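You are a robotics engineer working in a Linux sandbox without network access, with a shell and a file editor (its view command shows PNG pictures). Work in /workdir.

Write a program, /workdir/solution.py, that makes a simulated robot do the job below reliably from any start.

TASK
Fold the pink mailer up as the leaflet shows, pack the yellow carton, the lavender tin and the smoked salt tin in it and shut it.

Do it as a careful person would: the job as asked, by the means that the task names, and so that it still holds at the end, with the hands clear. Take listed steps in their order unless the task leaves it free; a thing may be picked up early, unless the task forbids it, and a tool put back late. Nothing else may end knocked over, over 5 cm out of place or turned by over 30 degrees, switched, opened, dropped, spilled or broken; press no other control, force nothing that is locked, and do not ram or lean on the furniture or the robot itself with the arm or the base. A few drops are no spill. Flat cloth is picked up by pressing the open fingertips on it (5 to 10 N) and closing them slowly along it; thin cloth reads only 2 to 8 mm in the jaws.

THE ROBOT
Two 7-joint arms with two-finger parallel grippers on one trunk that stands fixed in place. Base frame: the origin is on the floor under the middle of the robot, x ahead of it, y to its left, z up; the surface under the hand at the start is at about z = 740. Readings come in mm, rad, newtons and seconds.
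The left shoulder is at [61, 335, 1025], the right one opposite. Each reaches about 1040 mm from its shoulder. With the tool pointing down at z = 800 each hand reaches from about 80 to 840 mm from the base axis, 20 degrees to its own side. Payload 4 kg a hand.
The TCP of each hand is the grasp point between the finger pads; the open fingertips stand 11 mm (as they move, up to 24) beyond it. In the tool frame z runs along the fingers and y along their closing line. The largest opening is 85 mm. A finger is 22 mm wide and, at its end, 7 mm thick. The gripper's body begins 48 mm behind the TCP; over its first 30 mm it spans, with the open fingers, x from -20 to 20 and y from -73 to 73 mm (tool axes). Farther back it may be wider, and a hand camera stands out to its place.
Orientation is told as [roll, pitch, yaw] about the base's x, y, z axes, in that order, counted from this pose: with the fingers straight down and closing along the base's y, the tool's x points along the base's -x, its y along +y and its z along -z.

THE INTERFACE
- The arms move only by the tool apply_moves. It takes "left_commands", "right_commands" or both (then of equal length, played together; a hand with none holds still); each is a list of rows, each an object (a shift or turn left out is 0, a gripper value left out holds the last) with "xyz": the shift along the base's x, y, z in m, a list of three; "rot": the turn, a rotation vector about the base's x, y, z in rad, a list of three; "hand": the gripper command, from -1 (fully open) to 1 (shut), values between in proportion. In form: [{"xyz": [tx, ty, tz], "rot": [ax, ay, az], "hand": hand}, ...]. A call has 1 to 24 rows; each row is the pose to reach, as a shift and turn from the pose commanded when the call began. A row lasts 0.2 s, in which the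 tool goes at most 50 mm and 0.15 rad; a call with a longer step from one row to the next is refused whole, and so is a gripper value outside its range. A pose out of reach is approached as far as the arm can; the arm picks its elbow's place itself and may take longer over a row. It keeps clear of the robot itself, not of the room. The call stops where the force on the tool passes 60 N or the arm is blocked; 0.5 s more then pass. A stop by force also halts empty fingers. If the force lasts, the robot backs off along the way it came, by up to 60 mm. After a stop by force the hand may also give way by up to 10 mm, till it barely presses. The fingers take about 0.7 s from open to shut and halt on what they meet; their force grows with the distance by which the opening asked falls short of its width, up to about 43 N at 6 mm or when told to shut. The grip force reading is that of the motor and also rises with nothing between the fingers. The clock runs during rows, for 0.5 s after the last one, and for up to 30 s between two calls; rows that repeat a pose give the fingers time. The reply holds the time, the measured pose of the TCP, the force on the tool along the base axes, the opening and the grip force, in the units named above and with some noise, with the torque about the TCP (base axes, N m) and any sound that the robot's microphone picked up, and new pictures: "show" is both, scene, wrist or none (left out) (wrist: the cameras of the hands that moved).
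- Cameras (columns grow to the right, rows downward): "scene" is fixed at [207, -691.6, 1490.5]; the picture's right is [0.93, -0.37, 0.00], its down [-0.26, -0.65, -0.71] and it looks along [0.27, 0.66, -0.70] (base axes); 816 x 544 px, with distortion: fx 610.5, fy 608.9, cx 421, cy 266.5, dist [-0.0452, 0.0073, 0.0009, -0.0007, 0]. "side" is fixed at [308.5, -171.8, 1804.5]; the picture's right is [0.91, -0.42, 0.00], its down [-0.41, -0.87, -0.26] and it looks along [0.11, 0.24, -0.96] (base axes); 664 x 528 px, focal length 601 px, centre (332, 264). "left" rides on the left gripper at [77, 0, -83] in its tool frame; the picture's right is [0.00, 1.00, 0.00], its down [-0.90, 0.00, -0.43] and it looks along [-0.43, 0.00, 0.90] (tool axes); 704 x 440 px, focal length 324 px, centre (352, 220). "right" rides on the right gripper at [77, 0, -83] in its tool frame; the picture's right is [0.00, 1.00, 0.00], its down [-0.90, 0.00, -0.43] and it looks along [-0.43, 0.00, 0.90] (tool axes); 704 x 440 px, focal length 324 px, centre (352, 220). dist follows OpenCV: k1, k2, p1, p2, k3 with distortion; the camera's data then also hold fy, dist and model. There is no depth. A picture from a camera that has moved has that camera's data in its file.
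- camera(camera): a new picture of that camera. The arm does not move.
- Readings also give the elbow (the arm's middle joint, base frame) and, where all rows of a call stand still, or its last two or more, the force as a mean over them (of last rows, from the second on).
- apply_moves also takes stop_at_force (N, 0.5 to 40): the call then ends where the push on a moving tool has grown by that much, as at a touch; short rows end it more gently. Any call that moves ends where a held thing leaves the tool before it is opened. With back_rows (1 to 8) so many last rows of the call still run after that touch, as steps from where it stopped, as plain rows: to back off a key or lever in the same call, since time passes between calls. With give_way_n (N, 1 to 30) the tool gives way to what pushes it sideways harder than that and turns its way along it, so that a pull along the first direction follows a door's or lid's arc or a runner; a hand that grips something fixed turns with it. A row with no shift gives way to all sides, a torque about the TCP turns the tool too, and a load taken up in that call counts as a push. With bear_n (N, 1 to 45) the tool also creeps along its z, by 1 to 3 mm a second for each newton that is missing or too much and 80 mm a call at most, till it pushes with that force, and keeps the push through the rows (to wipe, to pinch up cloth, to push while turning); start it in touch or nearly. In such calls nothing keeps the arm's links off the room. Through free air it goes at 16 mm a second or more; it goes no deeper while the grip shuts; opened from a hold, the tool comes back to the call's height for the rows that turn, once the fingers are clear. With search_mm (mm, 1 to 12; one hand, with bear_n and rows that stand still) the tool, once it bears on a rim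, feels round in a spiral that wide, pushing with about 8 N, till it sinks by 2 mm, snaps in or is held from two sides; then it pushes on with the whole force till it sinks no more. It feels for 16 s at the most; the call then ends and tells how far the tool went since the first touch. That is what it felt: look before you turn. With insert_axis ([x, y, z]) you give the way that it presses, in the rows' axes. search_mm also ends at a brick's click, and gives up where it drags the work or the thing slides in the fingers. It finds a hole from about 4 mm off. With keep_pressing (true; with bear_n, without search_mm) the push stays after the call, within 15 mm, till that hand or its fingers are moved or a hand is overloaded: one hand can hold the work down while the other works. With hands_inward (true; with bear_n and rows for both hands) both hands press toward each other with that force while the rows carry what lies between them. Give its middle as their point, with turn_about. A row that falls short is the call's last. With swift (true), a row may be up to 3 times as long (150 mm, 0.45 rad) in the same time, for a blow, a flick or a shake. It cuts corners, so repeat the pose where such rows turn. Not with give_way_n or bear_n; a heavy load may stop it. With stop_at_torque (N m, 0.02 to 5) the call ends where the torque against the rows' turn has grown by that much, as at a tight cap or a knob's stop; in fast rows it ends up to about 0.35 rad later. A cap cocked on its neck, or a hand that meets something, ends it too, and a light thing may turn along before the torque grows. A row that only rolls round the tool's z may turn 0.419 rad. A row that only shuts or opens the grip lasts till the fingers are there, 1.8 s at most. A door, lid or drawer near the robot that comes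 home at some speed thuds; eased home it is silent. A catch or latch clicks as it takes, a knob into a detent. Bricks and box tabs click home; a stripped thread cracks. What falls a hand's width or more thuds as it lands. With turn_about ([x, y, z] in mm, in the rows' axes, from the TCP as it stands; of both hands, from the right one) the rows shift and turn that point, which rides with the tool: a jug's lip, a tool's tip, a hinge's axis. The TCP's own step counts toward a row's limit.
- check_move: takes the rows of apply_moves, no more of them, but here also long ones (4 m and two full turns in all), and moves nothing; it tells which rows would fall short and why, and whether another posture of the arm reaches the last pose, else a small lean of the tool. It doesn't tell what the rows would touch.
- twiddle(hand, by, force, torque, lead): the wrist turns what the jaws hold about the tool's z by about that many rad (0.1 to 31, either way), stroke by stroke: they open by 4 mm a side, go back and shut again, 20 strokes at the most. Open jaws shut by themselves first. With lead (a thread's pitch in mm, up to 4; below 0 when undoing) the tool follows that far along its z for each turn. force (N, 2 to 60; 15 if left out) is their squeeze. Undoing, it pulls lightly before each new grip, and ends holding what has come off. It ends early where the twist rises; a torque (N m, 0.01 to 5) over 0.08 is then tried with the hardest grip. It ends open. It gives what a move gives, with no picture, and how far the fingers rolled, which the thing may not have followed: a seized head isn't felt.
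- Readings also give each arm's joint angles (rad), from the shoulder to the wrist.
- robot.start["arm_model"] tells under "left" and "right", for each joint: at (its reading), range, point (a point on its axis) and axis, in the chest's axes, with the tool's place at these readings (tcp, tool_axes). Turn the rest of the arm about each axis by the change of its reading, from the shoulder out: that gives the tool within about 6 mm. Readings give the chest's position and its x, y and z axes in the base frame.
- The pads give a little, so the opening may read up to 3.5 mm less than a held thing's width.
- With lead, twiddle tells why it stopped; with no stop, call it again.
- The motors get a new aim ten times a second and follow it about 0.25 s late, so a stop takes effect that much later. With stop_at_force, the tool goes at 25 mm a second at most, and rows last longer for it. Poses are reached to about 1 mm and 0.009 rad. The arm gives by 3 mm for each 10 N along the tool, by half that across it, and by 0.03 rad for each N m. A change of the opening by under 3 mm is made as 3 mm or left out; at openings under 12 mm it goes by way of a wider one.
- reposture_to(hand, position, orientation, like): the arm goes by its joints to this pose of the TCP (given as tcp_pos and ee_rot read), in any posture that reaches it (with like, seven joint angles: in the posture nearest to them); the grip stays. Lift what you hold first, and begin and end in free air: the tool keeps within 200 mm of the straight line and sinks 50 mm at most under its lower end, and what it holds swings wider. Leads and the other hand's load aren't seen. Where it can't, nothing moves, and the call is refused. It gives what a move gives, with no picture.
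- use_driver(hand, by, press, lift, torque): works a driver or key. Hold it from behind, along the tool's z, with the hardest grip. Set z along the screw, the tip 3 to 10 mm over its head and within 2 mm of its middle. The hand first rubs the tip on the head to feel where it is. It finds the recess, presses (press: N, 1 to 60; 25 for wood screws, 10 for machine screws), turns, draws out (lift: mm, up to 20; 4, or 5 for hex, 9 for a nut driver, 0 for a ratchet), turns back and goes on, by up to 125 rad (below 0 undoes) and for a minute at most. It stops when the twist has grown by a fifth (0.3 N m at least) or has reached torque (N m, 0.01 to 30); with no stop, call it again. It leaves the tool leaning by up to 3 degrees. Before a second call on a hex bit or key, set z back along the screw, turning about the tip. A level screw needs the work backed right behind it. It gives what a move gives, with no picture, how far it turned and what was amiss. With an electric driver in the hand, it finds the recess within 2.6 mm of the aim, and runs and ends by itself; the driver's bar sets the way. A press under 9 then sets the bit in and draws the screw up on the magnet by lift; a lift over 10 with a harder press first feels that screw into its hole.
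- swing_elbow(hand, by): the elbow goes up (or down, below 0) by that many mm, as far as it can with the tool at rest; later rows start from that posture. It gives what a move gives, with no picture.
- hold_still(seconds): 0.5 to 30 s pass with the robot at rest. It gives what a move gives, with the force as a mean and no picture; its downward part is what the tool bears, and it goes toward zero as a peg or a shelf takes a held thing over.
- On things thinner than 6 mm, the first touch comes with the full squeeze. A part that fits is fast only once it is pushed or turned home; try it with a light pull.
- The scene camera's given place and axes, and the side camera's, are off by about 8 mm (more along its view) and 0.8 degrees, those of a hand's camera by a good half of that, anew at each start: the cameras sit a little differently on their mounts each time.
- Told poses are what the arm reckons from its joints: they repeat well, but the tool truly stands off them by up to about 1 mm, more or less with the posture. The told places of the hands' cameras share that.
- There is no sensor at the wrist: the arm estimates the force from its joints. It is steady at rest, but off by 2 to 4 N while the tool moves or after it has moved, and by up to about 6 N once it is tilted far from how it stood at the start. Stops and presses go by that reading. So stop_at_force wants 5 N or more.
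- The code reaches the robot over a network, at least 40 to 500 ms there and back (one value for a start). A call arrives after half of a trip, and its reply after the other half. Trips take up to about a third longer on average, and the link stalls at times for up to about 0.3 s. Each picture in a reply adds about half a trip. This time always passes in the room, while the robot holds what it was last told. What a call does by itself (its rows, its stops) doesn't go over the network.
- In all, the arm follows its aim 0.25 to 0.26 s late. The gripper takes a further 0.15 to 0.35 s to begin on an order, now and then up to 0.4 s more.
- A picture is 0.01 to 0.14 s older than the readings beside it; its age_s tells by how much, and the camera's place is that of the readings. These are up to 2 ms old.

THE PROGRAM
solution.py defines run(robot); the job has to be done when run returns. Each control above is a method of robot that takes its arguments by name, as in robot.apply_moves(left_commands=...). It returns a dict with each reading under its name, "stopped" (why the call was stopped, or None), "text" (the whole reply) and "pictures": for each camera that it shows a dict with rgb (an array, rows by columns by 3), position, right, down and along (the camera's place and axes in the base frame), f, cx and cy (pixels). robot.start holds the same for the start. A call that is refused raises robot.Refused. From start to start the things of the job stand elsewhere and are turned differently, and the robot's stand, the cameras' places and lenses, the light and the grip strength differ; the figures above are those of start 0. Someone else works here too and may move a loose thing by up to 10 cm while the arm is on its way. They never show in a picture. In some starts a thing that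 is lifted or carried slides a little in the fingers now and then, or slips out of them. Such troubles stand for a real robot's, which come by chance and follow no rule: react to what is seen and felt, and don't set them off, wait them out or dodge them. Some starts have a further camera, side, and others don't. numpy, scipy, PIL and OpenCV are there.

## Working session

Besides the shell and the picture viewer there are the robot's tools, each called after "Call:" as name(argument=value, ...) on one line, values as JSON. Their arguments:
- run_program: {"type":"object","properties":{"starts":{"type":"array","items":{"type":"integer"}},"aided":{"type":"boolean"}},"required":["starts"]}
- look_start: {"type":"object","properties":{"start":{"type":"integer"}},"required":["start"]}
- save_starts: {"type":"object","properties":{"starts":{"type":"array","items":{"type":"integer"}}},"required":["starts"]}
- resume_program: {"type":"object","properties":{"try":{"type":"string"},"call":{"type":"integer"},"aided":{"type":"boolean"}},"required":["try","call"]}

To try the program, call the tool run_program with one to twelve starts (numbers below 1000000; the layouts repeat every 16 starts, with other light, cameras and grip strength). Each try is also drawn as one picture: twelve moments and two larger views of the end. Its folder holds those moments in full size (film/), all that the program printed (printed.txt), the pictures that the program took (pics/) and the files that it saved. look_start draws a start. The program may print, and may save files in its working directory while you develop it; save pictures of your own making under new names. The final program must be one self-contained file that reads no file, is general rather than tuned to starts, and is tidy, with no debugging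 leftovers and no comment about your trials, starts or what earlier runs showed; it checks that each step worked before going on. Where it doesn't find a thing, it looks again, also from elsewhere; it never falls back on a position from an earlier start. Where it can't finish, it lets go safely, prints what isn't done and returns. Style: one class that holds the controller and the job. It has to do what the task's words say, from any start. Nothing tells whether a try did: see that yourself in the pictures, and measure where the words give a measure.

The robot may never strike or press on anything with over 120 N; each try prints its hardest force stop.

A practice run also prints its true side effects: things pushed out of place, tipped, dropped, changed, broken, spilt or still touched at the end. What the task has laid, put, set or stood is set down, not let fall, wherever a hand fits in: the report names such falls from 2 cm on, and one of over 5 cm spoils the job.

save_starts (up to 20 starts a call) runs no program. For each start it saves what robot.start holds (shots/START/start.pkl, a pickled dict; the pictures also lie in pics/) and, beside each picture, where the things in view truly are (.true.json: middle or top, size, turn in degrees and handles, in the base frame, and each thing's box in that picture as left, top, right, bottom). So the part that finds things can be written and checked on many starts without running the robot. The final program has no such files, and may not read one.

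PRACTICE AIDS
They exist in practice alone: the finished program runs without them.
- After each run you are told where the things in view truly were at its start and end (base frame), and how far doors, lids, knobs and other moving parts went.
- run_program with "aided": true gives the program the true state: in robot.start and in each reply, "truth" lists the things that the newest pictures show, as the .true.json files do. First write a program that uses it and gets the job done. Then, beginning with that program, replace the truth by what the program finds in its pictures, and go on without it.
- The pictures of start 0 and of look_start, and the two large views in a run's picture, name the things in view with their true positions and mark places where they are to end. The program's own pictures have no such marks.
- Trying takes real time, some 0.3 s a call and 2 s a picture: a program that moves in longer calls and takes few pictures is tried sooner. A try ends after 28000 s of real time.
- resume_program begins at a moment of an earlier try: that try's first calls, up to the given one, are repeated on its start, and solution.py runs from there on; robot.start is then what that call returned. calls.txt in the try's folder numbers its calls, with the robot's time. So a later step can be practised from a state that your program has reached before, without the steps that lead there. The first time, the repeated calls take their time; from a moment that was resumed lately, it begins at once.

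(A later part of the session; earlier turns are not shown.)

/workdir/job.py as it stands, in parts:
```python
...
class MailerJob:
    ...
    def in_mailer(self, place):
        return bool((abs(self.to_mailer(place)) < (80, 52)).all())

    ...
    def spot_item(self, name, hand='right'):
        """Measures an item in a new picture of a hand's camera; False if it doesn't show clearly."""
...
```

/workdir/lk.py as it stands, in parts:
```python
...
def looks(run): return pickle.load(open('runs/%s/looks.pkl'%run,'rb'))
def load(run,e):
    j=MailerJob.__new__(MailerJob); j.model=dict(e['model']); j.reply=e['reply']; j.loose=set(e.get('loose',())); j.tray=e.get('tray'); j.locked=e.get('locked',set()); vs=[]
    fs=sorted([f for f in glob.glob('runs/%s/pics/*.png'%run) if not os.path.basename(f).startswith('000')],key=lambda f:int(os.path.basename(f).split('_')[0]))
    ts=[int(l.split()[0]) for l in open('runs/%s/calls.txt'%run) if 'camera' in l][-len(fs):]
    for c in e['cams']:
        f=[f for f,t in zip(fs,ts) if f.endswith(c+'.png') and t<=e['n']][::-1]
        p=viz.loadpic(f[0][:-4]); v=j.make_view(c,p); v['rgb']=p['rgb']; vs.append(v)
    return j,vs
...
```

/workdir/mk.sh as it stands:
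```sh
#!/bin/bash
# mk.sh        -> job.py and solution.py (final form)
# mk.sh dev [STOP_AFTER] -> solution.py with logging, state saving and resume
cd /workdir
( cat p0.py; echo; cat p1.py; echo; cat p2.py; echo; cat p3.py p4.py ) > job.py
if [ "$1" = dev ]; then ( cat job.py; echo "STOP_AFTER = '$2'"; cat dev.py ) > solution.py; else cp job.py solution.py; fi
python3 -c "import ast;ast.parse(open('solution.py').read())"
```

```bash
cd /workdir; cat > t8.py <<'EOF'
from lk import *
from multiprocessing import Pool
cv2.setNumThreads(1)
def one(run):
    out=[]
    try: L=looks(run)
    except Exception: return out
    for e in L:
        if 'item' not in e or not e.get('true'): continue
        try: j,vs=load(run,e)
        except Exception as x: continue
        name=e['item']; t=np.array([*e['true']['centre'][:2],e['true']['yaw']])
        j.items={name:np.array(e['place'])+(3,-3,0)}; j.picture=lambda h:vs[0]
        ok=j.spot_item(name); out.append((run,e['n'],name,ok,j.in_mailer(t),np.linalg.norm(j.items[name][:2]-t[:2]),np.linalg.norm(np.array(e['place'][:2])-t[:2]),e['true']['tilt']))
    return out
if __name__=='__main__':
    runs=[os.path.basename(os.path.dirname(f)) for f in sorted(glob.glob('runs/*/looks.pkl'))]
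    with Pool(2) as p: R=sum(p.map(one,runs),[])
    for r in R:
        if not r[3] or r[5]>4: print(r[0],r[1],r[2],'ok',r[3],'in',r[4],'err %.0f was %.0f tilt'%r[5:7],r[7])
    print(len(R),sum(r[4] for r in R),np.percentile([r[5] for r in R],[50,90,97]))
EOF
export OMP_NUM_THREADS=1 OPENBLAS_NUM_THREADS=1; time python3 t8.py
```

```text
045_start15 190 lavender tin ok False in False err 3 was 1 tilt 0
045_start15 208 lavender tin ok False in True err 2 was 3 tilt 0
045_start15 212 lavender tin ok False in True err 2 was 3 tilt 0
045_start15 216 lavender tin ok False in True err 2 was 3 tilt 0
045_start2 180 lavender tin ok False in True err 5 was 2 tilt 0
045_start2 184 lavender tin ok False in True err 5 was 2 tilt 0
045_start2 188 lavender tin ok False in True err 2 was 21 tilt 0
045_start4 213 lavender tin ok False in True err 3 was 2 tilt 0
045_start4 217 lavender tin ok False in True err 3 was 2 tilt 0
045_start4 221 lavender tin ok False in True err 3 was 2 tilt 0
045_start4 225 lavender tin ok False in True err 3 was 2 tilt 0
048_start22 169 yellow carton ok False in False err 4 was 1 tilt 0
048_start22 193 yellow carton ok False in False err 6 was 2 tilt 0
052_start48 202 smoked salt tin ok False in False err 9 was 3 tilt 0
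052_start54 214 smoked salt tin ok False in False err 126 was 130 tilt 0
053_start65 222 smoked salt tin ok False in True err 5 was 1 tilt 31
053_start65 225 smoked salt tin ok False in True err 4 was 5 tilt 31
053_start65 232 smoked salt tin ok False in True err 4 was 5 tilt 31
053_start65 234 smoked salt tin ok True in True err 9 was 4 tilt 31
053_start65 241 smoked salt tin ok False in True err 4 was 5 tilt 31
053_start65 243 smoked salt tin ok False in True err 4 was 4 tilt 31
053_start65 250 smoked salt tin ok False in True err 4 was 4 tilt 31
053_start65 252 smoked salt tin ok False in True err 4 was 4 tilt 31
053_start65 259 smoked salt tin ok False in True err 4 was 8 tilt 31
053_start65 261 smoked salt tin ok False in True err 4 was 4 tilt 31
053_start65 268 smoked salt tin ok False in True err 4 was 4 tilt 31
053_start65 275 smoked salt tin ok False in True err 2 was 6 tilt 31
053_start65 283 smoked salt tin ok False in True err 4 was 4 tilt 31
053_start65 285 smoked salt tin ok False in True err 4 was 4 tilt 31
053_start65 292 smoked salt tin ok False in True err 4 was 4 tilt 31
053_start65 294 smoked salt tin ok False in True err 4 was 5 tilt 31
053_start65 301 smoked salt tin ok False in True err 4 was 4 tilt 31
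053_start65 303 smoked salt tin ok False in True err 4 was 4 tilt 31
053_start65 310 smoked salt tin ok False in True err 4 was 4 tilt 31
053_start65 312 smoked salt tin ok False in True err 4 was 5 tilt 31
053_start65 319 smoked salt tin ok False in True err 3 was 4 tilt 31
053_start65 321 smoked salt tin ok False in True err 4 was 5 tilt 31
053_start65 333 smoked salt tin ok False in True err 6 was 6 tilt 31
053_start65 341 smoked salt tin ok False in True err 4 was 5 tilt 31
053_start65 343 smoked salt tin ok False in True err 4 was 4 tilt 31
053_start65 350 smoked salt tin ok False in True err 4 was 4 tilt 31
053_start65 352 smoked salt tin ok False in True err 4 was 4 tilt 31
053_start65 359 smoked salt tin ok False in True err 4 was 4 tilt 31
053_start65 361 smoked salt tin ok False in True err 4 was 5 tilt 31
053_start65 368 smoked salt tin ok False in True err 4 was 5 tilt 31
053_start65 370 smoked salt tin ok False in True err 4 was 5 tilt 31
053_start65 377 smoked salt tin ok False in True err 4 was 4 tilt 31
053_start65 379 smoked salt tin ok False in True err 4 was 4 tilt 31
053_start65 391 smoked salt tin ok False in True err 6 was 6 tilt 31
053_start66 202 yellow carton ok False in True err 4 was 9 tilt 0
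053_start66 206 yellow carton ok False in True err 4 was 9 tilt 0
053_start66 210 yellow carton ok False in True err 4 was 9 tilt 0
053_start66 214 yellow carton ok False in True err 4 was 9 tilt 0
053_start66 218 yellow carton ok False in True err 4 was 9 tilt 0
053_start66 230 yellow carton ok False in True err 4 was 9 tilt 0
053_start66 234 yellow carton ok False in True err 4 was 8 tilt 0
053_start66 238 yellow carton ok False in True err 4 was 9 tilt 0
053_start66 242 yellow carton ok False in True err 4 was 9 tilt 0
053_start66 246 yellow carton ok False in True err 4 was 8 tilt 0
053_start66 258 yellow carton ok False in True err 4 was 8 tilt 0
053_start66 262 yellow carton ok False in True err 4 was 8 tilt 0
053_start66 266 yellow carton ok False in True err 4 was 8 tilt 0
053_start66 270 yellow carton ok False in True err 4 was 8 tilt 0
053_start66 274 yellow carton ok False in True err 4 was 8 tilt 0
053_start67 222 smoked salt tin ok False in True err 2 was 2 tilt 88
053_start68 181 yellow carton ok True in True err 8 was 7 tilt 180
053_start68 185 yellow carton ok True in True err 8 was 7 tilt 180
053_start68 189 yellow carton ok True in True err 9 was 7 tilt 180
053_start68 193 yellow carton ok False in True err 2 was 7 tilt 180
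053_start68 197 yellow carton ok False in True err 2 was 7 tilt 180
053_start68 209 yellow carton ok False in True err 3 was 7 tilt 180
053_start68 211 yellow carton ok True in True err 8 was 1 tilt 180
053_start68 213 yellow carton ok False in True err 3 was 8 tilt 180
053_start68 217 yellow carton ok False in True err 3 was 8 tilt 180
053_start68 221 yellow carton ok False in True err 2 was 7 tilt 180
053_start68 225 yellow carton ok False in True err 3 was 7 tilt 180
053_start68 237 yellow carton ok True in True err 7 was 6 tilt 180
053_start68 241 yellow carton ok False in True err 2 was 7 tilt 180
053_start68 245 yellow carton ok False in True err 2 was 7 tilt 180
053_start68 249 yellow carton ok False in True err 2 was 7 tilt 180
053_start68 253 yellow carton ok False in True err 2 was 7 tilt 180
053_start71 179 yellow carton ok True in True err 4 was 1 tilt 0
566 278 [1.  3.6 4.1]
real	0m26.163s
user	0m48.269s
sys	0m0.939s
```

```bash
cd /workdir && ./mk.sh && awk 'length>120' solution.py; wc -l solution.py; python -c "import ast;ast.parse(open('solution.py').read())" && cp solution.py old/final_v5.py; diff old/final_v4.py solution.py
```

```text
1388 solution.py
400a401,413
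>     def colour_mask(self, view, name):
>         """Where a thing's colour shows; the gaps that labels and glare leave in a convex thing are filled."""
>         red, blue = THINGS[name][3:]
>         mask = (red[0] < view['red']) & (view['red'] < red[1]) & (blue[0] < view['blue']) & (view['blue'] < blue[1])
>         mask = cv2.morphologyEx(np.uint8(mask), cv2.MORPH_CLOSE, np.ones((3, 3)))
>         if 'carton' in name:
>             # The edge of the green tin against the orange tray blurs into yellow.
>             mask[cv2.dilate(self.colour_mask(view, 'smoked salt tin'), np.ones((7, 7))) > 0] = 0
>         if name != 'blank':
>             for contour in cv2.findContours(mask, cv2.RETR_EXTERNAL, cv2.CHAIN_APPROX_SIMPLE)[0]:
>                 cv2.fillConvexPoly(mask, cv2.convexHull(contour), 1)
>         return mask
> 
404c417
<         outlines, height, period, red, blue = THINGS[name]
---
>         outlines, height, period = THINGS[name][:3]
408c421
<         level = np.dstack([x, y, np.full_like(x, TABLE + min(height, 18))])
---
>         level = np.dstack([x, y, np.full_like(x, TABLE + min(height, 21))])
411,415d423
<             mask = (red[0] < view['red']) & (view['red'] < red[1]) & (blue[0] < view['blue']) & (view['blue'] < blue[1])
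<             mask = cv2.morphologyEx(np.uint8(mask), cv2.MORPH_CLOSE, np.ones((3, 3)))
<             if name not in ('blank', 'yellow carton'):
<                 for contour in cv2.findContours(mask, cv2.RETR_EXTERNAL, cv2.CHAIN_APPROX_SIMPLE)[0]:
<                     cv2.fillConvexPoly(mask, cv2.convexHull(contour), 1)
417c425
<             votes = votes + weight * (2.5 * self.sample(view, mask, level) - 0.5)
---
>             votes = votes + weight * (2.5 * self.sample(view, self.colour_mask(view, name), level) - 0.5)
436,437c444,445
<         """Exact place and yaw of an item from the rim of its top face; None if that doesn't show clearly."""
<         top = self.ground(rough) + THINGS[name][1]
---
>         """Exact place and yaw of an item from the rim of its top face, and the share of the rim that shows."""
>         top, mask = self.ground(rough) + THINGS[name][1], self.colour_mask(view, name)
458,459c466,468
<                 k = contrast.mean(1).argmax()
<                 trials.append((contrast[k].mean(), trial, places[k], (contrast[k] > 4).mean()))
---
>                 scores = (contrast * (1 + 2 * self.sample(view, mask, inner))).mean(1)
>                 k = scores.argmax()
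>                 trials.append((scores[k], trial, places[k], (contrast[k] > 4).mean()))
461c470
<         return np.array([*place, shape]) if clear > 0.7 else None
---
>         return np.array([*place, shape]), clear
1127,1129c1136,1139
<         place = self.trace_top(view, name, rough)
<         self.items[name] = rough if place is None else place
<         return place is not None
---
>         guesses = [guess for guess in (rough, self.items[name]) if np.linalg.norm(guess[:2] - rough[:2]) < 40]
>         place, clear = max((self.trace_top(view, name, guess) for guess in guesses), key=lambda trace: trace[1])
>         self.items[name] = place if clear > 0.7 else rough
>         return clear > 0.7
1147c1157
<         z, axes = 110, self.grasp_axes(name)
---
>         z, low, axes = 110, 42, self.grasp_axes(name)
1155c1165
<             if seen and z < 50 and moved < 6 and (self.grasp_axes(name)[:, 1] @ axes[:, 1]) ** 2 > 0.97:
---
>             if seen and z <= low and moved < 6 and (self.grasp_axes(name)[:, 1] @ axes[:, 1]) ** 2 > 0.97:
1159c1169,1171
<             z, axes = 42 if seen and moved < 30 else 110, self.grasp_axes(name)
---
>             if not seen and z == low:
>                 low += 17
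>             z, axes = low if seen and moved < 30 else 110, self.grasp_axes(name)
```

Call:
run_program(starts=[156,157,158,159,160,161,162,163,164,165,166,167])

```text
start 156: the program ran to its end; ended at 569 s after 266 calls; force stops 0; side effects: none; picture: runs/078_start156/film.png
truly, at the start (base frame, mm): pink mailer middle [383.0, 133.0, 741.0], turned -62.0 degrees; yellow carton middle [497.0, -394.0, 755.0], turned 28.0 degrees; pink mailer inside top [386.0, 134.0, 743.0], turned -62.0 degrees; lavender tin middle [421.0, -253.0, 756.0], turned 28.0 degrees; smoked salt tin middle [459.0, -323.0, 756.0], turned 28.0 degrees; pink mailer back wall middle [457.0, 173.0, 741.0], turned to -0.0 degrees (shut 90.0, open 0.0); pink mailer right back ear middle [508.0, 76.0, 741.0], turned to 0.0 degrees (shut 90.0, open 0.0); pink mailer right outer wall middle [439.0, 28.0, 741.0], turned to -0.0 degrees (shut 90.0, open 0.0); pink mailer right wall top middle [455.0, -2.0, 741.0], turned to 0.0 degrees (shut 90.0, open 0.0); pink mailer lid middle [530.0, 212.0, 741.0], turned to -0.0 degrees (shut 90.0, open 0.0); pink mailer right lid wing middle [578.0, 125.0, 741.0], turned to 0.0 degrees (shut 90.0, open 0.0); orange prep tray middle [460.0, -325.0, 745.0], turned 28.0 degrees; pink mailer front wall middle [309.0, 93.0, 741.0], turned to 0.0 degrees (shut 90.0, open 0.0); pink mailer right front ear middle [361.0, -3.0, 741.0], turned to -0.0 degrees (shut 90.0, open 0.0); pink mailer right inner wall middle [471.0, -31.0, 741.0], turned to 0.0 degrees (shut 90.0, open 0.0); pink mailer left back ear middle [404.0, 268.0, 741.0], turned to 0.0 degrees (shut 90.0, open 0.0)
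truly, at the end (base frame, mm): pink mailer middle [424.0, 231.0, 741.0], turned -91.0 degrees; yellow carton middle [401.0, 233.0, 754.0], turned 88.0 degrees; pink mailer inside top [428.0, 231.0, 743.0], turned -91.0 degrees; lavender tin middle [449.0, 278.0, 755.0], turned 44.0 degrees; smoked salt tin middle [446.0, 213.0, 755.0], turned 26.0 degrees; pink mailer right wall top middle [423.0, 146.0, 803.0], turned to 90.1 degrees (shut 90.0, open 0.0); pink mailer left wall top middle [426.0, 317.0, 802.0], turned to 92.9 degrees (shut 90.0, open 0.0); pink mailer right outer wall middle [423.0, 143.0, 772.0], turned to 89.5 degrees (shut 90.0, open 0.0); pink mailer right lid wing middle [424.0, 154.0, 778.0], turned to 89.0 degrees (shut 90.0, open 0.0); pink mailer left outer wall middle [426.0, 320.0, 772.0], turned to 89.6 degrees (shut 90.0, open 0.0); pink mailer left lid wing middle [427.0, 309.0, 778.0], turned to 89.0 degrees (shut 90.0, open 0.0); pink mailer right inner wall middle [423.0, 150.0, 773.0], turned to 89.2 degrees (shut 90.0, open 0.0); pink mailer right front ear middle [392.0, 147.0, 771.0], turned to 89.5 degrees (shut 90.0, open 0.0); pink mailer left front ear middle [395.0, 317.0, 771.0], turned to 89.5 degrees (shut 90.0, open 0.0); pink mailer left inner wall middle [426.0, 313.0, 772.0], turned to 86.4 degrees (shut 90.0, open 0.0); pink mailer right back ear middle [453.0, 146.0, 770.0], turned to 89.5 degrees (shut 90.0, open 0.0)
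truly, parts that move: pink mailer back wall turns from 90 (shut) to 0 (open) degrees: -0 at the start, -0.1 to 163.6 on the way, 91.2 at the end; pink mailer right back ear turns from 90 (shut) to 0 (open) degrees: 0 at the start, -78.8 to 172 on the way, 89.5 at the end; pink mailer right outer wall turns from 90 (shut) to 0 (open) degrees: -0 at the start, -0 to 90.5 on the way, 89.5 at the end; pink mailer right wall top turns from 90 (shut) to 0 (open) degrees: 0 at the start, -0.7 to 98.7 on the way, 90.1 at the end; pink mailer lid turns from 90 (shut) to 0 (open) degrees: -0 at the start, -1.9 to 91.3 on the way, 91.3 at the end; pink mailer right lid wing turns from 90 (shut) to 0 (open) degrees: 0 at the start, -0.1 to 165.1 on the way, 89 at the end; pink mailer front wall turns from 90 (shut) to 0 (open) degrees: 0 at the start, 0 to 159.2 on the way, 89.2 at the end; pink mailer right front ear turns from 90 (shut) to 0 (open) degrees: -0 at the start, -66.2 to 159.9 on the way, 89.5 at the end
The mailer is folded, packed and shut.

start 157: the program ran to its end; ended at 589 s after 269 calls; force stops 0; side effects: none; picture: runs/078_start157/film.png
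truly, at the start (base frame, mm): pink mailer middle [426.0, 306.0, 741.0], turned -57.0 degrees; yellow carton middle [515.0, -32.0, 755.0], turned -97.0 degrees; pink mailer inside top [429.0, 308.0, 743.0], turned -57.0 degrees; lavender tin middle [674.0, -53.0, 756.0], turned -97.0 degrees; smoked salt tin middle [595.0, -42.0, 756.0], turned -97.0 degrees; pink mailer back wall middle [497.0, 352.0, 741.0], turned to -0.0 degrees (shut 90.0, open 0.0); pink mailer right back ear middle [555.0, 259.0, 741.0], turned to 0.0 degrees (shut 90.0, open 0.0); pink mailer lid middle [566.0, 396.0, 741.0], turned to -0.0 degrees (shut 90.0, open 0.0); pink mailer right lid wing middle [621.0, 313.0, 741.0], turned to 0.0 degrees (shut 90.0, open 0.0); pink mailer right outer wall middle [490.0, 206.0, 741.0], turned to -0.0 degrees (shut 90.0, open 0.0); pink mailer left back ear middle [437.0, 442.0, 741.0], turned to 0.0 degrees (shut 90.0, open 0.0); pink mailer right wall top middle [509.0, 177.0, 741.0], turned to 0.0 degrees (shut 90.0, open 0.0); pink mailer left lid wing middle [513.0, 480.0, 741.0], turned to 0.0 degrees (shut 90.0, open 0.0); pink mailer tuck flap middle [633.0, 439.0, 741.0], turned to -0.0 degrees (shut 90.0, open 0.0); pink mailer front wall middle [355.0, 260.0, 741.0], turned to 0.0 degrees (shut 90.0, open 0.0); pink mailer right inner wall middle [527.0, 149.0, 741.0], turned to 0.0 degrees (shut 90.0, open 0.0)
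truly, at the end (base frame, mm): pink mailer middle [422.0, 229.0, 741.0], turned -89.0 degrees; yellow carton middle [397.0, 228.0, 754.0], turned -89.0 degrees; pink mailer inside top [426.0, 229.0, 743.0], turned -89.0 degrees; lavender tin middle [443.0, 274.0, 755.0], turned -99.0 degrees; smoked salt tin middle [446.0, 210.0, 755.0], turned -96.0 degrees; pink mailer left wall top middle [420.0, 314.0, 802.0], turned to 93.6 degrees (shut 90.0, open 0.0); pink mailer right wall top middle [424.0, 144.0, 803.0], turned to 90.2 degrees (shut 90.0, open 0.0); pink mailer left outer wall middle [420.0, 318.0, 772.0], turned to 89.6 degrees (shut 90.0, open 0.0); pink mailer left lid wing middle [421.0, 307.0, 778.0], turned to 89.0 degrees (shut 90.0, open 0.0); pink mailer right outer wall middle [424.0, 141.0, 772.0], turned to 89.5 degrees (shut 90.0, open 0.0); pink mailer right lid wing middle [425.0, 152.0, 778.0], turned to 89.0 degrees (shut 90.0, open 0.0); pink mailer left front ear middle [390.0, 314.0, 771.0], turned to 89.5 degrees (shut 90.0, open 0.0); pink mailer right front ear middle [393.0, 144.0, 771.0], turned to 89.5 degrees (shut 90.0, open 0.0); pink mailer left inner wall middle [420.0, 311.0, 772.0], turned to 85.7 degrees (shut 90.0, open 0.0); pink mailer right inner wall middle [424.0, 148.0, 773.0], turned to 89.2 degrees (shut 90.0, open 0.0); pink mailer left back ear middle [450.0, 315.0, 770.0], turned to 89.5 degrees (shut 90.0, open 0.0)
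truly, parts that move: pink mailer back wall turns from 90 (shut) to 0 (open) degrees: -0 at the start, -0.1 to 163.6 on the way, 91.2 at the end; pink mailer right back ear turns from 90 (shut) to 0 (open) degrees: 0 at the start, -78.8 to 171 on the way, 89.5 at the end; pink mailer lid turns from 90 (shut) to 0 (open) degrees: -0 at the start, -2.2 to 91.3 on the way, 91.3 at the end; pink mailer right lid wing turns from 90 (shut) to 0 (open) degrees: 0 at the start, -0.4 to 163.5 on the way, 89 at the end; pink mailer right outer wall turns from 90 (shut) to 0 (open) degrees: -0 at the start, -0 to 90.5 on the way, 89.5 at the end; pink mailer left back ear turns from 90 (shut) to 0 (open) degrees: 0 at the start, -78.8 to 155.9 on the way, 89.5 at the end; pink mailer right wall top turns from 90 (shut) to 0 (open) degrees: 0 at the start, -0.5 to 98.9 on the way, 90.2 at the end; pink mailer left lid wing turns from 90 (shut) to 0 (open) degrees: 0 at the start, 0 to 164.4 on the way, 89 at the end
The mailer is folded, packed and shut.

start 158: the program ran to its end; ended at 547 s after 269 calls; force stops 0; side effects: none; picture: runs/078_start158/film.png
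truly, at the start (base frame, mm): pink mailer middle [465.0, 306.0, 741.0], turned -155.0 degrees; yellow carton middle [426.0, -188.0, 755.0], turned -18.0 degrees; pink mailer inside top [466.0, 302.0, 743.0], turned -155.0 degrees; lavender tin middle [476.0, -36.0, 756.0], turned -18.0 degrees; smoked salt tin middle [451.0, -112.0, 756.0], turned -18.0 degrees; orange prep tray middle [450.0, -114.0, 745.0], turned -18.0 degrees; pink mailer right lid wing middle [446.0, 111.0, 741.0], turned to 0.0 degrees (shut 90.0, open 0.0); pink mailer left front ear middle [527.0, 427.0, 741.0], turned to -0.0 degrees (shut 90.0, open 0.0); pink mailer tuck flap middle [570.0, 83.0, 741.0], turned to -0.0 degrees (shut 90.0, open 0.0); pink mailer front wall middle [429.0, 382.0, 741.0], turned to 0.0 degrees (shut 90.0, open 0.0); pink mailer left outer wall middle [572.0, 356.0, 741.0], turned to -0.0 degrees (shut 90.0, open 0.0); pink mailer left wall top middle [603.0, 371.0, 741.0], turned to 0.0 degrees (shut 90.0, open 0.0); pink mailer lid middle [536.0, 154.0, 741.0], turned to -0.0 degrees (shut 90.0, open 0.0); pink mailer left inner wall middle [633.0, 385.0, 741.0], turned to 0.0 degrees (shut 90.0, open 0.0); pink mailer left back ear middle [598.0, 277.0, 741.0], turned to 0.0 degrees (shut 90.0, open 0.0); pink mailer back wall middle [501.0, 229.0, 741.0], turned to -0.0 degrees (shut 90.0, open 0.0)
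truly, at the end (base frame, mm): pink mailer middle [424.0, 232.0, 741.0], turned -91.0 degrees; yellow carton middle [400.0, 232.0, 754.0], turned 88.0 degrees; pink mailer inside top [428.0, 231.0, 743.0], turned -91.0 degrees; lavender tin middle [448.0, 276.0, 755.0], turned -22.0 degrees; smoked salt tin middle [447.0, 212.0, 755.0], turned -20.0 degrees; pink mailer right wall top middle [422.0, 146.0, 803.0], turned to 89.8 degrees (shut 90.0, open 0.0); pink mailer left wall top middle [426.0, 317.0, 802.0], turned to 92.7 degrees (shut 90.0, open 0.0); pink mailer right outer wall middle [422.0, 143.0, 772.0], turned to 89.5 degrees (shut 90.0, open 0.0); pink mailer left outer wall middle [426.0, 320.0, 772.0], turned to 89.6 degrees (shut 90.0, open 0.0); pink mailer right lid wing middle [423.0, 154.0, 778.0], turned to 89.0 degrees (shut 90.0, open 0.0); pink mailer left lid wing middle [427.0, 309.0, 778.0], turned to 89.0 degrees (shut 90.0, open 0.0); pink mailer left front ear middle [396.0, 317.0, 771.0], turned to 89.5 degrees (shut 90.0, open 0.0); pink mailer right inner wall middle [422.0, 150.0, 773.0], turned to 89.5 degrees (shut 90.0, open 0.0); pink mailer right front ear middle [391.0, 147.0, 771.0], turned to 89.5 degrees (shut 90.0, open 0.0); pink mailer left inner wall middle [426.0, 313.0, 772.0], turned to 86.6 degrees (shut 90.0, open 0.0); pink mailer right back ear middle [452.0, 146.0, 770.0], turned to 89.5 degrees (shut 90.0, open 0.0)
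truly, parts that move: pink mailer right lid wing turns from 90 (shut) to 0 (open) degrees: 0 at the start, 0 to 165.4 on the way, 89 at the end; pink mailer left front ear turns from 90 (shut) to 0 (open) degrees: -0 at the start, -59.4 to 156.8 on the way, 89.5 at the end; pink mailer tuck flap turns from 90 (shut) to 0 (open) degrees: -0 at the start, -0 to 125.6 on the way, 88.3 at the end; pink mailer front wall turns from 90 (shut) to 0 (open) degrees: 0 at the start, 0 to 157.2 on the way, 89.2 at the end; pink mailer left outer wall turns from 90 (shut) to 0 (open) degrees: -0 at the start, -0 to 90.4 on the way, 89.6 at the end; pink mailer left wall top turns from 90 (shut) to 0 (open) degrees: 0 at the start, -0.6 to 99.3 on the way, 92.7 at the end; pink mailer lid turns from 90 (shut) to 0 (open) degrees: -0 at the start, -2.3 to 91.3 on the way, 91.3 at the end; pink mailer left inner wall turns from 90 (shut) to 0 (open) degrees: 0 at the start, 0 to 109.2 on the way, 86.6 at the end
The mailer is folded, packed and shut.

start 159: the program ran to its end; ended at 577 s after 291 calls; force stops 0; side effects: none; picture: runs/078_start159/film.png
truly, at the start (base frame, mm): pink mailer middle [440.0, 183.0, 741.0], turned -78.0 degrees; yellow carton middle [488.0, -304.0, 755.0], turned 7.0 degrees; pink mailer inside top [444.0, 184.0, 743.0], turned -78.0 degrees; lavender tin middle [468.0, -146.0, 756.0], turned 7.0 degrees; smoked salt tin middle [478.0, -225.0, 756.0], turned 7.0 degrees; pink mailer back wall middle [523.0, 201.0, 741.0], turned to -0.0 degrees (shut 90.0, open 0.0); pink mailer lid middle [604.0, 218.0, 741.0], turned to -0.0 degrees (shut 90.0, open 0.0); pink mailer right back ear middle [544.0, 94.0,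 741.0], turned to 0.0 degrees (shut 90.0, open 0.0); pink mailer left back ear middle [499.0, 307.0, 741.0], turned to 0.0 degrees (shut 90.0, open 0.0); pink mailer right outer wall middle [465.0, 67.0, 741.0], turned to -0.0 degrees (shut 90.0, open 0.0); pink mailer right lid wing middle [625.0, 121.0, 741.0], turned to 0.0 degrees (shut 90.0, open 0.0); pink mailer left outer wall middle [415.0, 300.0, 741.0], turned to -0.0 degrees (shut 90.0, open 0.0); pink mailer left lid wing middle [583.0, 315.0, 741.0], turned to 0.0 degrees (shut 90.0, open 0.0); orange prep tray middle [478.0, -227.0, 745.0], turned 7.0 degrees; pink mailer front wall middle [358.0, 166.0, 741.0], turned to 0.0 degrees (shut 90.0, open 0.0); pink mailer right wall top middle [472.0, 34.0, 741.0], turned to 0.0 degrees (shut 90.0, open 0.0)
truly, at the end (base frame, mm): pink mailer middle [424.0, 229.0, 741.0], turned -89.0 degrees; yellow carton middle [398.0, 227.0, 754.0], turned 91.0 degrees; pink mailer inside top [428.0, 229.0, 743.0], turned -89.0 degrees; lavender tin middle [443.0, 274.0, 755.0], turned 9.0 degrees; smoked salt tin middle [446.0, 209.0, 755.0], turned 8.0 degrees; pink mailer left wall top middle [422.0, 314.0, 802.0], turned to 92.8 degrees (shut 90.0, open 0.0); pink mailer right wall top middle [425.0, 144.0, 803.0], turned to 88.9 degrees (shut 90.0, open 0.0); pink mailer left outer wall middle [422.0, 317.0, 772.0], turned to 89.6 degrees (shut 90.0, open 0.0); pink mailer left lid wing middle [424.0, 306.0, 778.0], turned to 89.0 degrees (shut 90.0, open 0.0); pink mailer right outer wall middle [425.0, 140.0, 772.0], turned to 89.5 degrees (shut 90.0, open 0.0); pink mailer right lid wing middle [426.0, 152.0, 778.0], turned to 89.0 degrees (shut 90.0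, open 0.0); pink mailer right front ear middle [395.0, 143.0, 771.0], turned to 89.5 degrees (shut 90.0, open 0.0); pink mailer left front ear middle [392.0, 314.0, 771.0], turned to 89.5 degrees (shut 90.0, open 0.0); pink mailer left inner wall middle [423.0, 310.0, 772.0], turned to 86.5 degrees (shut 90.0, open 0.0); pink mailer right inner wall middle [425.0, 148.0, 773.0], turned to 90.5 degrees (shut 90.0, open 0.0); pink mailer left back ear middle [452.0, 315.0, 770.0], turned to 89.5 degrees (shut 90.0, open 0.0)
truly, parts that move: pink mailer back wall turns from 90 (shut) to 0 (open) degrees: -0 at the start, -0 to 163.7 on the way, 91.2 at the end; pink mailer lid turns from 90 (shut) to 0 (open) degrees: -0 at the start, -1.8 to 91.4 on the way, 91.4 at the end; pink mailer right back ear turns from 90 (shut) to 0 (open) degrees: 0 at the start, -78.8 to 170.4 on the way, 89.5 at the end; pink mailer left back ear turns from 90 (shut) to 0 (open) degrees: 0 at the start, -78.8 to 158.7 on the way, 89.5 at the end; pink mailer right outer wall turns from 90 (shut) to 0 (open) degrees: -0 at the start, -0 to 90.5 on the way, 89.5 at the end; pink mailer right lid wing turns from 90 (shut) to 0 (open) degrees: 0 at the start, -0.2 to 165.9 on the way, 89 at the end; pink mailer left outer wall turns from 90 (shut) to 0 (open) degrees: -0 at the start, -0 to 90.4 on the way, 89.6 at the end; pink mailer left lid wing turns from 90 (shut) to 0 (open) degrees: 0 at the start, 0 to 166.2 on the way, 89 at the end
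The mailer is folded, packed and shut.

start 160: the program ran to its end; ended at 538 s after 265 calls; force stops 0; side effects: none; picture: runs/078_start160/film.png
truly, at the start (base frame, mm): pink mailer middle [374.0, 140.0, 741.0], turned -60.0 degrees; yellow carton middle [477.0, -216.0, 755.0], turned 172.0 degrees; pink mailer inside top [377.0, 142.0, 743.0], turned -60.0 degrees; lavender tin middle [456.0, -375.0, 756.0], turned 172.0 degrees; smoked salt tin middle [467.0, -296.0, 756.0], turned 172.0 degrees; orange prep tray middle [467.0, -294.0, 745.0], turned 172.0 degrees; pink mailer right back ear middle [500.0, 86.0, 741.0], turned to 0.0 degrees (shut 90.0, open 0.0); pink mailer back wall middle [447.0, 181.0, 741.0], turned to -0.0 degrees (shut 90.0, open 0.0); pink mailer right outer wall middle [432.0, 36.0, 741.0], turned to -0.0 degrees (shut 90.0, open 0.0); pink mailer right wall top middle [449.0, 7.0, 741.0], turned to 0.0 degrees (shut 90.0, open 0.0); pink mailer right lid wing middle [569.0, 136.0, 741.0], turned to 0.0 degrees (shut 90.0, open 0.0); pink mailer lid middle [519.0, 222.0, 741.0], turned to -0.0 degrees (shut 90.0, open 0.0); pink mailer right inner wall middle [465.0, -22.0, 741.0], turned to 0.0 degrees (shut 90.0, open 0.0); pink mailer right front ear middle [355.0, 4.0, 741.0], turned to -0.0 degrees (shut 90.0, open 0.0); pink mailer front wall middle [300.0, 98.0, 741.0], turned to 0.0 degrees (shut 90.0, open 0.0); pink mailer left back ear middle [392.0, 275.0, 741.0], turned to 0.0 degrees (shut 90.0, open 0.0)
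truly, at the end (base frame, mm): pink mailer middle [423.0, 232.0, 741.0], turned -89.0 degrees; yellow carton middle [397.0, 231.0, 754.0], turned -90.0 degrees; lavender tin middle [446.0, 277.0, 755.0], turned 170.0 degrees; smoked salt tin middle [446.0, 212.0, 755.0], turned 172.0 degrees; pink mailer right wall top middle [424.0, 146.0, 802.0], turned to 90.6 degrees (shut 90.0, open 0.0); pink mailer left wall top middle [422.0, 317.0, 802.0], turned to 92.7 degrees (shut 90.0, open 0.0); pink mailer right outer wall middle [424.0, 143.0, 772.0], turned to 89.5 degrees (shut 90.0, open 0.0); pink mailer right lid wing middle [425.0, 154.0, 778.0], turned to 89.0 degrees (shut 90.0, open 0.0); pink mailer left outer wall middle [422.0, 320.0, 772.0], turned to 89.6 degrees (shut 90.0, open 0.0); pink mailer left lid wing middle [423.0, 309.0, 778.0], turned to 89.0 degrees (shut 90.0, open 0.0); pink mailer right front ear middle [393.0, 146.0, 771.0], turned to 89.5 degrees (shut 90.0, open 0.0); pink mailer right inner wall middle [424.0, 150.0, 772.0], turned to 88.7 degrees (shut 90.0, open 0.0); pink mailer left front ear middle [391.0, 316.0, 771.0], turned to 89.5 degrees (shut 90.0, open 0.0); pink mailer left inner wall middle [422.0, 313.0, 772.0], turned to 86.6 degrees (shut 90.0, open 0.0); pink mailer right back ear middle [453.0, 147.0, 770.0], turned to 89.5 degrees (shut 90.0, open 0.0); pink mailer left back ear middle [452.0, 317.0, 770.0], turned to 89.5 degrees (shut 90.0, open 0.0)
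truly, parts that move: pink mailer right back ear turns from 90 (shut) to 0 (open) degrees: 0 at the start, -78.8 to 163.1 on the way, 89.5 at the end; pink mailer back wall turns from 90 (shut) to 0 (open) degrees: -0 at the start, -0.1 to 163.6 on the way, 91.2 at the end; pink mailer right outer wall turns from 90 (shut) to 0 (open) degrees: -0 at the start, -0 to 90.5 on the way, 89.5 at the end; pink mailer right wall top turns from 90 (shut) to 0 (open) degrees: 0 at the start, -0.7 to 98.9 on the way, 90.6 at the end; pink mailer right lid wing turns from 90 (shut) to 0 (open) degrees: 0 at the start, -0.4 to 162.8 on the way, 89 at the end; pink mailer lid turns from 90 (shut) to 0 (open) degrees: -0 at the start, -3 to 91.3 on the way, 91.3 at the end; pink mailer right inner wall turns from 90 (shut) to 0 (open) degrees: 0 at the start, 0 to 109.4 on the way, 88.7 at the end; pink mailer right front ear turns from 90 (shut) to 0 (open) degrees: -0 at the start, -68.4 to 159.2 on the way, 89.5 at the end
The mailer is folded, packed and shut.

start 161: the program ran to its end; ended at 528 s after 266 calls; force stops 0; side effects: none; picture: runs/078_start161/film.png
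truly, at the start (base frame, mm): pink mailer middle [446.0, 102.0, 741.0], turned -86.0 degrees; yellow carton middle [746.0, -187.0, 755.0], turned 111.0 degrees; pink mailer inside top [450.0, 102.0, 743.0], turned -86.0 degrees; lavender tin middle [596.0, -244.0, 756.0], turned 111.0 degrees; smoked salt tin middle [671.0, -215.0, 756.0], turned 111.0 degrees; pink mailer back wall middle [531.0, 108.0, 741.0], turned to -0.0 degrees (shut 90.0, open 0.0); pink mailer left back ear middle [521.0, 216.0, 741.0], turned to 0.0 degrees (shut 90.0, open 0.0); pink mailer lid middle [613.0, 114.0, 741.0], turned to -0.0 degrees (shut 90.0, open 0.0); pink mailer left lid wing middle [606.0, 214.0, 741.0], turned to 0.0 degrees (shut 90.0, open 0.0); pink mailer left outer wall middle [437.0, 220.0, 741.0], turned to -0.0 degrees (shut 90.0, open 0.0); pink mailer left wall top middle [435.0, 254.0, 741.0], turned to 0.0 degrees (shut 90.0, open 0.0); napkin middle [676.0, -484.0, 757.0], its own corners [[654.0, -485.0, 740.0], [609.0, -557.0, 741.0], [703.0, -486.0, 741.0], [711.0, -360.0, 743.0]], 23% lying open; pink mailer right back ear middle [537.0, 0.0, 741.0], turned to 0.0 degrees (shut 90.0, open 0.0); pink mailer left inner wall middle [432.0, 287.0, 741.0], turned to 0.0 degrees (shut 90.0, open 0.0); pink mailer front wall middle [362.0, 95.0, 741.0], turned to 0.0 degrees (shut 90.0, open 0.0); orange prep tray middle [673.0, -215.0, 745.0], turned 111.0 degrees
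truly, at the end (base frame, mm): pink mailer middle [423.0, 233.0, 741.0], turned -90.0 degrees; yellow carton middle [402.0, 235.0, 754.0], turned -91.0 degrees; pink mailer inside top [427.0, 233.0, 743.0], turned -90.0 degrees; lavender tin middle [445.0, 280.0, 755.0], turned 114.0 degrees; smoked salt tin middle [446.0, 213.0, 755.0], turned 111.0 degrees; pink mailer left wall top middle [423.0, 318.0, 802.0], turned to 92.8 degrees (shut 90.0, open 0.0); pink mailer right wall top middle [423.0, 148.0, 803.0], turned to 90.3 degrees (shut 90.0, open 0.0); pink mailer left outer wall middle [423.0, 322.0, 772.0], turned to 89.6 degrees (shut 90.0, open 0.0); pink mailer right outer wall middle [423.0, 145.0, 772.0], turned to 89.5 degrees (shut 90.0, open 0.0); pink mailer left lid wing middle [424.0, 311.0, 778.0], turned to 89.1 degrees (shut 90.0, open 0.0); pink mailer right lid wing middle [424.0, 156.0, 778.0], turned to 89.6 degrees (shut 90.0, open 0.0); pink mailer left front ear middle [393.0, 318.0, 771.0], turned to 89.5 degrees (shut 90.0, open 0.0); pink mailer right front ear middle [392.0, 148.0, 771.0], turned to 89.5 degrees (shut 90.0, open 0.0); pink mailer right inner wall middle [423.0, 152.0, 773.0], turned to 89.1 degrees (shut 90.0, open 0.0); pink mailer left inner wall middle [423.0, 315.0, 772.0], turned to 86.5 degrees (shut 90.0, open 0.0); pink mailer right back ear middle [452.0, 148.0, 770.0], turned to 89.5 degrees (shut 90.0, open 0.0)
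truly, parts that move: pink mailer back wall turns from 90 (shut) to 0 (open) degrees: -0 at the start, -0.1 to 163.6 on the way, 91.2 at the end; pink mailer left back ear turns from 90 (shut) to 0 (open) degrees: 0 at the start, -78.8 to 158.5 on the way, 89.5 at the end; pink mailer lid turns from 90 (shut) to 0 (open) degrees: -0 at the start, -2.4 to 91.3 on the way, 91.3 at the end; pink mailer left lid wing turns from 90 (shut) to 0 (open) degrees: 0 at the start, 0 to 164.6 on the way, 89.1 at the end; pink mailer left outer wall turns from 90 (shut) to 0 (open) degrees: -0 at the start, -0 to 90.4 on the way, 89.6 at the end; pink mailer left wall top turns from 90 (shut) to 0 (open) degrees: 0 at the start, -0.8 to 99.2 on the way, 92.8 at the end; pink mailer right back ear turns from 90 (shut) to 0 (open) degrees: 0 at the start, -78.8 to 161.3 on the way, 89.5 at the end; pink mailer left inner wall turns from 90 (shut) to 0 (open) degrees: 0 at the start, 0 to 109.7 on the way, 86.5 at the end
The mailer is folded, packed and shut.

start 162: the program ran to its end; ended at 625 s after 270 calls; force stops 0; side effects: none; picture: runs/078_start162/film.png
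truly, at the start (base frame, mm): pink mailer middle [371.0, 316.0, 741.0], turned -135.0 degrees; yellow carton middle [416.0, -217.0, 755.0], turned 20.0 degrees; pink mailer inside top [373.0, 313.0, 743.0], turned -135.0 degrees; lavender tin middle [362.0, -67.0, 756.0], turned 20.0 degrees; smoked salt tin middle [389.0, -142.0, 756.0], turned 20.0 degrees; mailer leaflet middle [717.0, 320.0, 873.0], turned -80.0 degrees; pink mailer left back ear middle [506.0, 334.0, 741.0], turned to 0.0 degrees (shut 90.0, open 0.0); pink mailer left lid wing middle [559.0, 268.0, 741.0], turned to 0.0 degrees (shut 90.0, open 0.0); pink mailer left outer wall middle [455.0, 400.0, 741.0], turned to -0.0 degrees (shut 90.0, open 0.0); pink mailer left wall top middle [479.0, 424.0, 741.0], turned to 0.0 degrees (shut 90.0, open 0.0); pink mailer left inner wall middle [502.0, 448.0, 741.0], turned to 0.0 degrees (shut 90.0, open 0.0); pink mailer back wall middle [430.0, 256.0, 741.0], turned to -0.0 degrees (shut 90.0, open 0.0); pink mailer lid middle [489.0, 198.0, 741.0], turned to -0.0 degrees (shut 90.0, open 0.0); pink mailer left front ear middle [389.0, 452.0, 741.0], turned to -0.0 degrees (shut 90.0, open 0.0); pink mailer tuck flap middle [545.0, 142.0, 741.0], turned to -0.0 degrees (shut 90.0, open 0.0); orange prep tray middle [389.0, -144.0, 745.0], turned 20.0 degrees
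truly, at the end (base frame, mm): pink mailer middle [424.0, 230.0, 741.0], turned -90.0 degrees; yellow carton middle [399.0, 232.0, 754.0], turned 89.0 degrees; pink mailer inside top [428.0, 230.0, 743.0], turned -90.0 degrees; lavender tin middle [447.0, 277.0, 755.0], turned 21.0 degrees; smoked salt tin middle [446.0, 211.0, 755.0], turned 19.0 degrees; pink mailer right wall top middle [424.0, 145.0, 803.0], turned to 90.1 degrees (shut 90.0, open 0.0); pink mailer left wall top middle [425.0, 316.0, 802.0], turned to 92.7 degrees (shut 90.0, open 0.0); pink mailer right outer wall middle [424.0, 142.0, 772.0], turned to 89.5 degrees (shut 90.0, open 0.0); pink mailer right lid wing middle [424.0, 153.0, 778.0], turned to 89.2 degrees (shut 90.0, open 0.0); pink mailer left outer wall middle [425.0, 319.0, 772.0], turned to 89.6 degrees (shut 90.0, open 0.0); pink mailer left lid wing middle [425.0, 308.0, 778.0], turned to 89.1 degrees (shut 90.0, open 0.0); pink mailer right front ear middle [393.0, 145.0, 771.0], turned to 89.5 degrees (shut 90.0, open 0.0); pink mailer right inner wall middle [424.0, 149.0, 773.0], turned to 89.2 degrees (shut 90.0, open 0.0); pink mailer left front ear middle [394.0, 316.0, 771.0], turned to 89.5 degrees (shut 90.0, open 0.0); pink mailer left inner wall middle [424.0, 312.0, 772.0], turned to 86.6 degrees (shut 90.0, open 0.0); pink mailer right back ear middle [453.0, 145.0, 770.0], turned to 89.5 degrees (shut 90.0, open 0.0)
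truly, parts that move: pink mailer left back ear turns from 90 (shut) to 0 (open) degrees: 0 at the start, -78.8 to 157 on the way, 89.5 at the end; pink mailer left lid wing turns from 90 (shut) to 0 (open) degrees: 0 at the start, 0 to 163.5 on the way, 89.1 at the end; pink mailer left outer wall turns from 90 (shut) to 0 (open) degrees: -0 at the start, -0 to 90.4 on the way, 89.6 at the end; pink mailer left wall top turns from 90 (shut) to 0 (open) degrees: 0 at the start, -0.7 to 99.2 on the way, 92.7 at the end; pink mailer left inner wall turns from 90 (shut) to 0 (open) degrees: 0 at the start, 0 to 110.3 on the way, 86.6 at the end; pink mailer back wall turns from 90 (shut) to 0 (open) degrees: -0 at the start, -0.1 to 163.6 on the way, 91.2 at the end; pink mailer lid turns from 90 (shut) to 0 (open) degrees: -0 at the start, -2.8 to 91.3 on the way, 91.3 at the end; pink mailer left front ear turns from 90 (shut) to 0 (open) degrees: -0 at the start, -63.3 to 156.1 on the way, 89.5 at the end
The mailer is folded, packed and shut.

start 163: the program ran to its end; ended at 555 s after 271 calls; force stops 0; side effects: none; picture: runs/078_start163/film.png
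truly, at the start (base frame, mm): pink mailer middle [416.0, 162.0, 741.0], turned -83.0 degrees; yellow carton middle [493.0, -188.0, 755.0], turned 102.0 degrees; pink mailer inside top [420.0, 163.0, 743.0], turned -83.0 degrees; lavender tin middle [337.0, -221.0, 756.0], turned 102.0 degrees; smoked salt tin middle [415.0, -205.0, 756.0], turned 102.0 degrees; orange prep tray middle [417.0, -204.0, 745.0], turned 102.0 degrees; pink mailer back wall middle [500.0, 173.0, 741.0], turned to -0.0 degrees (shut 90.0, open 0.0); pink mailer left outer wall middle [401.0, 280.0, 741.0], turned to -0.0 degrees (shut 90.0, open 0.0); pink mailer front wall middle [333.0, 152.0, 741.0], turned to 0.0 degrees (shut 90.0, open 0.0); pink mailer left back ear middle [485.0, 281.0, 741.0], turned to 0.0 degrees (shut 90.0, open 0.0); pink mailer left front ear middle [320.0, 260.0, 741.0], turned to -0.0 degrees (shut 90.0, open 0.0); pink mailer left wall top middle [397.0, 314.0, 741.0], turned to 0.0 degrees (shut 90.0, open 0.0); pink mailer right outer wall middle [431.0, 44.0, 741.0], turned to -0.0 degrees (shut 90.0, open 0.0); pink mailer left inner wall middle [393.0, 347.0, 741.0], turned to 0.0 degrees (shut 90.0, open 0.0); pink mailer right back ear middle [512.0, 65.0, 741.0], turned to 0.0 degrees (shut 90.0, open 0.0); pink mailer right front ear middle [348.0, 44.0, 741.0], turned to -0.0 degrees (shut 90.0, open 0.0)
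truly, at the end (base frame, mm): pink mailer middle [425.0, 231.0, 741.0], turned -90.0 degrees; yellow carton middle [400.0, 231.0, 754.0], turned 91.0 degrees; pink mailer inside top [429.0, 231.0, 743.0], turned -90.0 degrees; lavender tin middle [446.0, 275.0, 755.0], turned -153.0 degrees; smoked salt tin middle [446.0, 211.0, 755.0], turned 112.0 degrees; pink mailer left wall top middle [424.0, 316.0, 802.0], turned to 92.9 degrees (shut 90.0, open 0.0); pink mailer right wall top middle [425.0, 145.0, 803.0], turned to 90.1 degrees (shut 90.0, open 0.0); pink mailer left outer wall middle [424.0, 319.0, 772.0], turned to 89.6 degrees (shut 90.0, open 0.0); pink mailer right outer wall middle [425.0, 142.0, 772.0], turned to 89.5 degrees (shut 90.0, open 0.0); pink mailer left lid wing middle [425.0, 307.0, 778.0], turned to 90.1 degrees (shut 90.0, open 0.0); pink mailer right lid wing middle [426.0, 153.0, 778.0], turned to 89.0 degrees (shut 90.0, open 0.0); pink mailer left front ear middle [394.0, 315.0, 771.0], turned to 89.5 degrees (shut 90.0, open 0.0); pink mailer right front ear middle [395.0, 145.0, 771.0], turned to 89.5 degrees (shut 90.0, open 0.0); pink mailer left inner wall middle [424.0, 312.0, 772.0], turned to 86.4 degrees (shut 90.0, open 0.0); pink mailer right inner wall middle [425.0, 149.0, 773.0], turned to 89.3 degrees (shut 90.0, open 0.0); pink mailer left back ear middle [454.0, 316.0, 770.0], turned to 89.5 degrees (shut 90.0, open 0.0)
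truly, parts that move: pink mailer back wall turns from 90 (shut) to 0 (open) degrees: -0 at the start, -0.1 to 163.8 on the way, 91.2 at the end; pink mailer left outer wall turns from 90 (shut) to 0 (open) degrees: -0 at the start, -0 to 90.4 on the way, 89.6 at the end; pink mailer front wall turns from 90 (shut) to 0 (open) degrees: 0 at the start, 0 to 160.4 on the way, 89.2 at the end; pink mailer left back ear turns from 90 (shut) to 0 (open) degrees: 0 at the start, -78.8 to 155.5 on the way, 89.5 at the end; pink mailer left front ear turns from 90 (shut) to 0 (open) degrees: -0 at the start, -70.8 to 161.1 on the way, 89.5 at the end; pink mailer left wall top turns from 90 (shut) to 0 (open) degrees: 0 at the start, -0.7 to 99.1 on the way, 92.9 at the end; pink mailer right outer wall turns from 90 (shut) to 0 (open) degrees: -0 at the start, -0 to 90.5 on the way, 89.5 at the end; pink mailer left inner wall turns from 90 (shut) to 0 (open) degrees: 0 at the start, 0 to 109.3 on the way, 86.4 at the end
The mailer is folded, packed and shut.

start 164: the program ran to its end; ended at 561 s after 270 calls; force stops 0; side effects: none; picture: runs/078_start164/film.png
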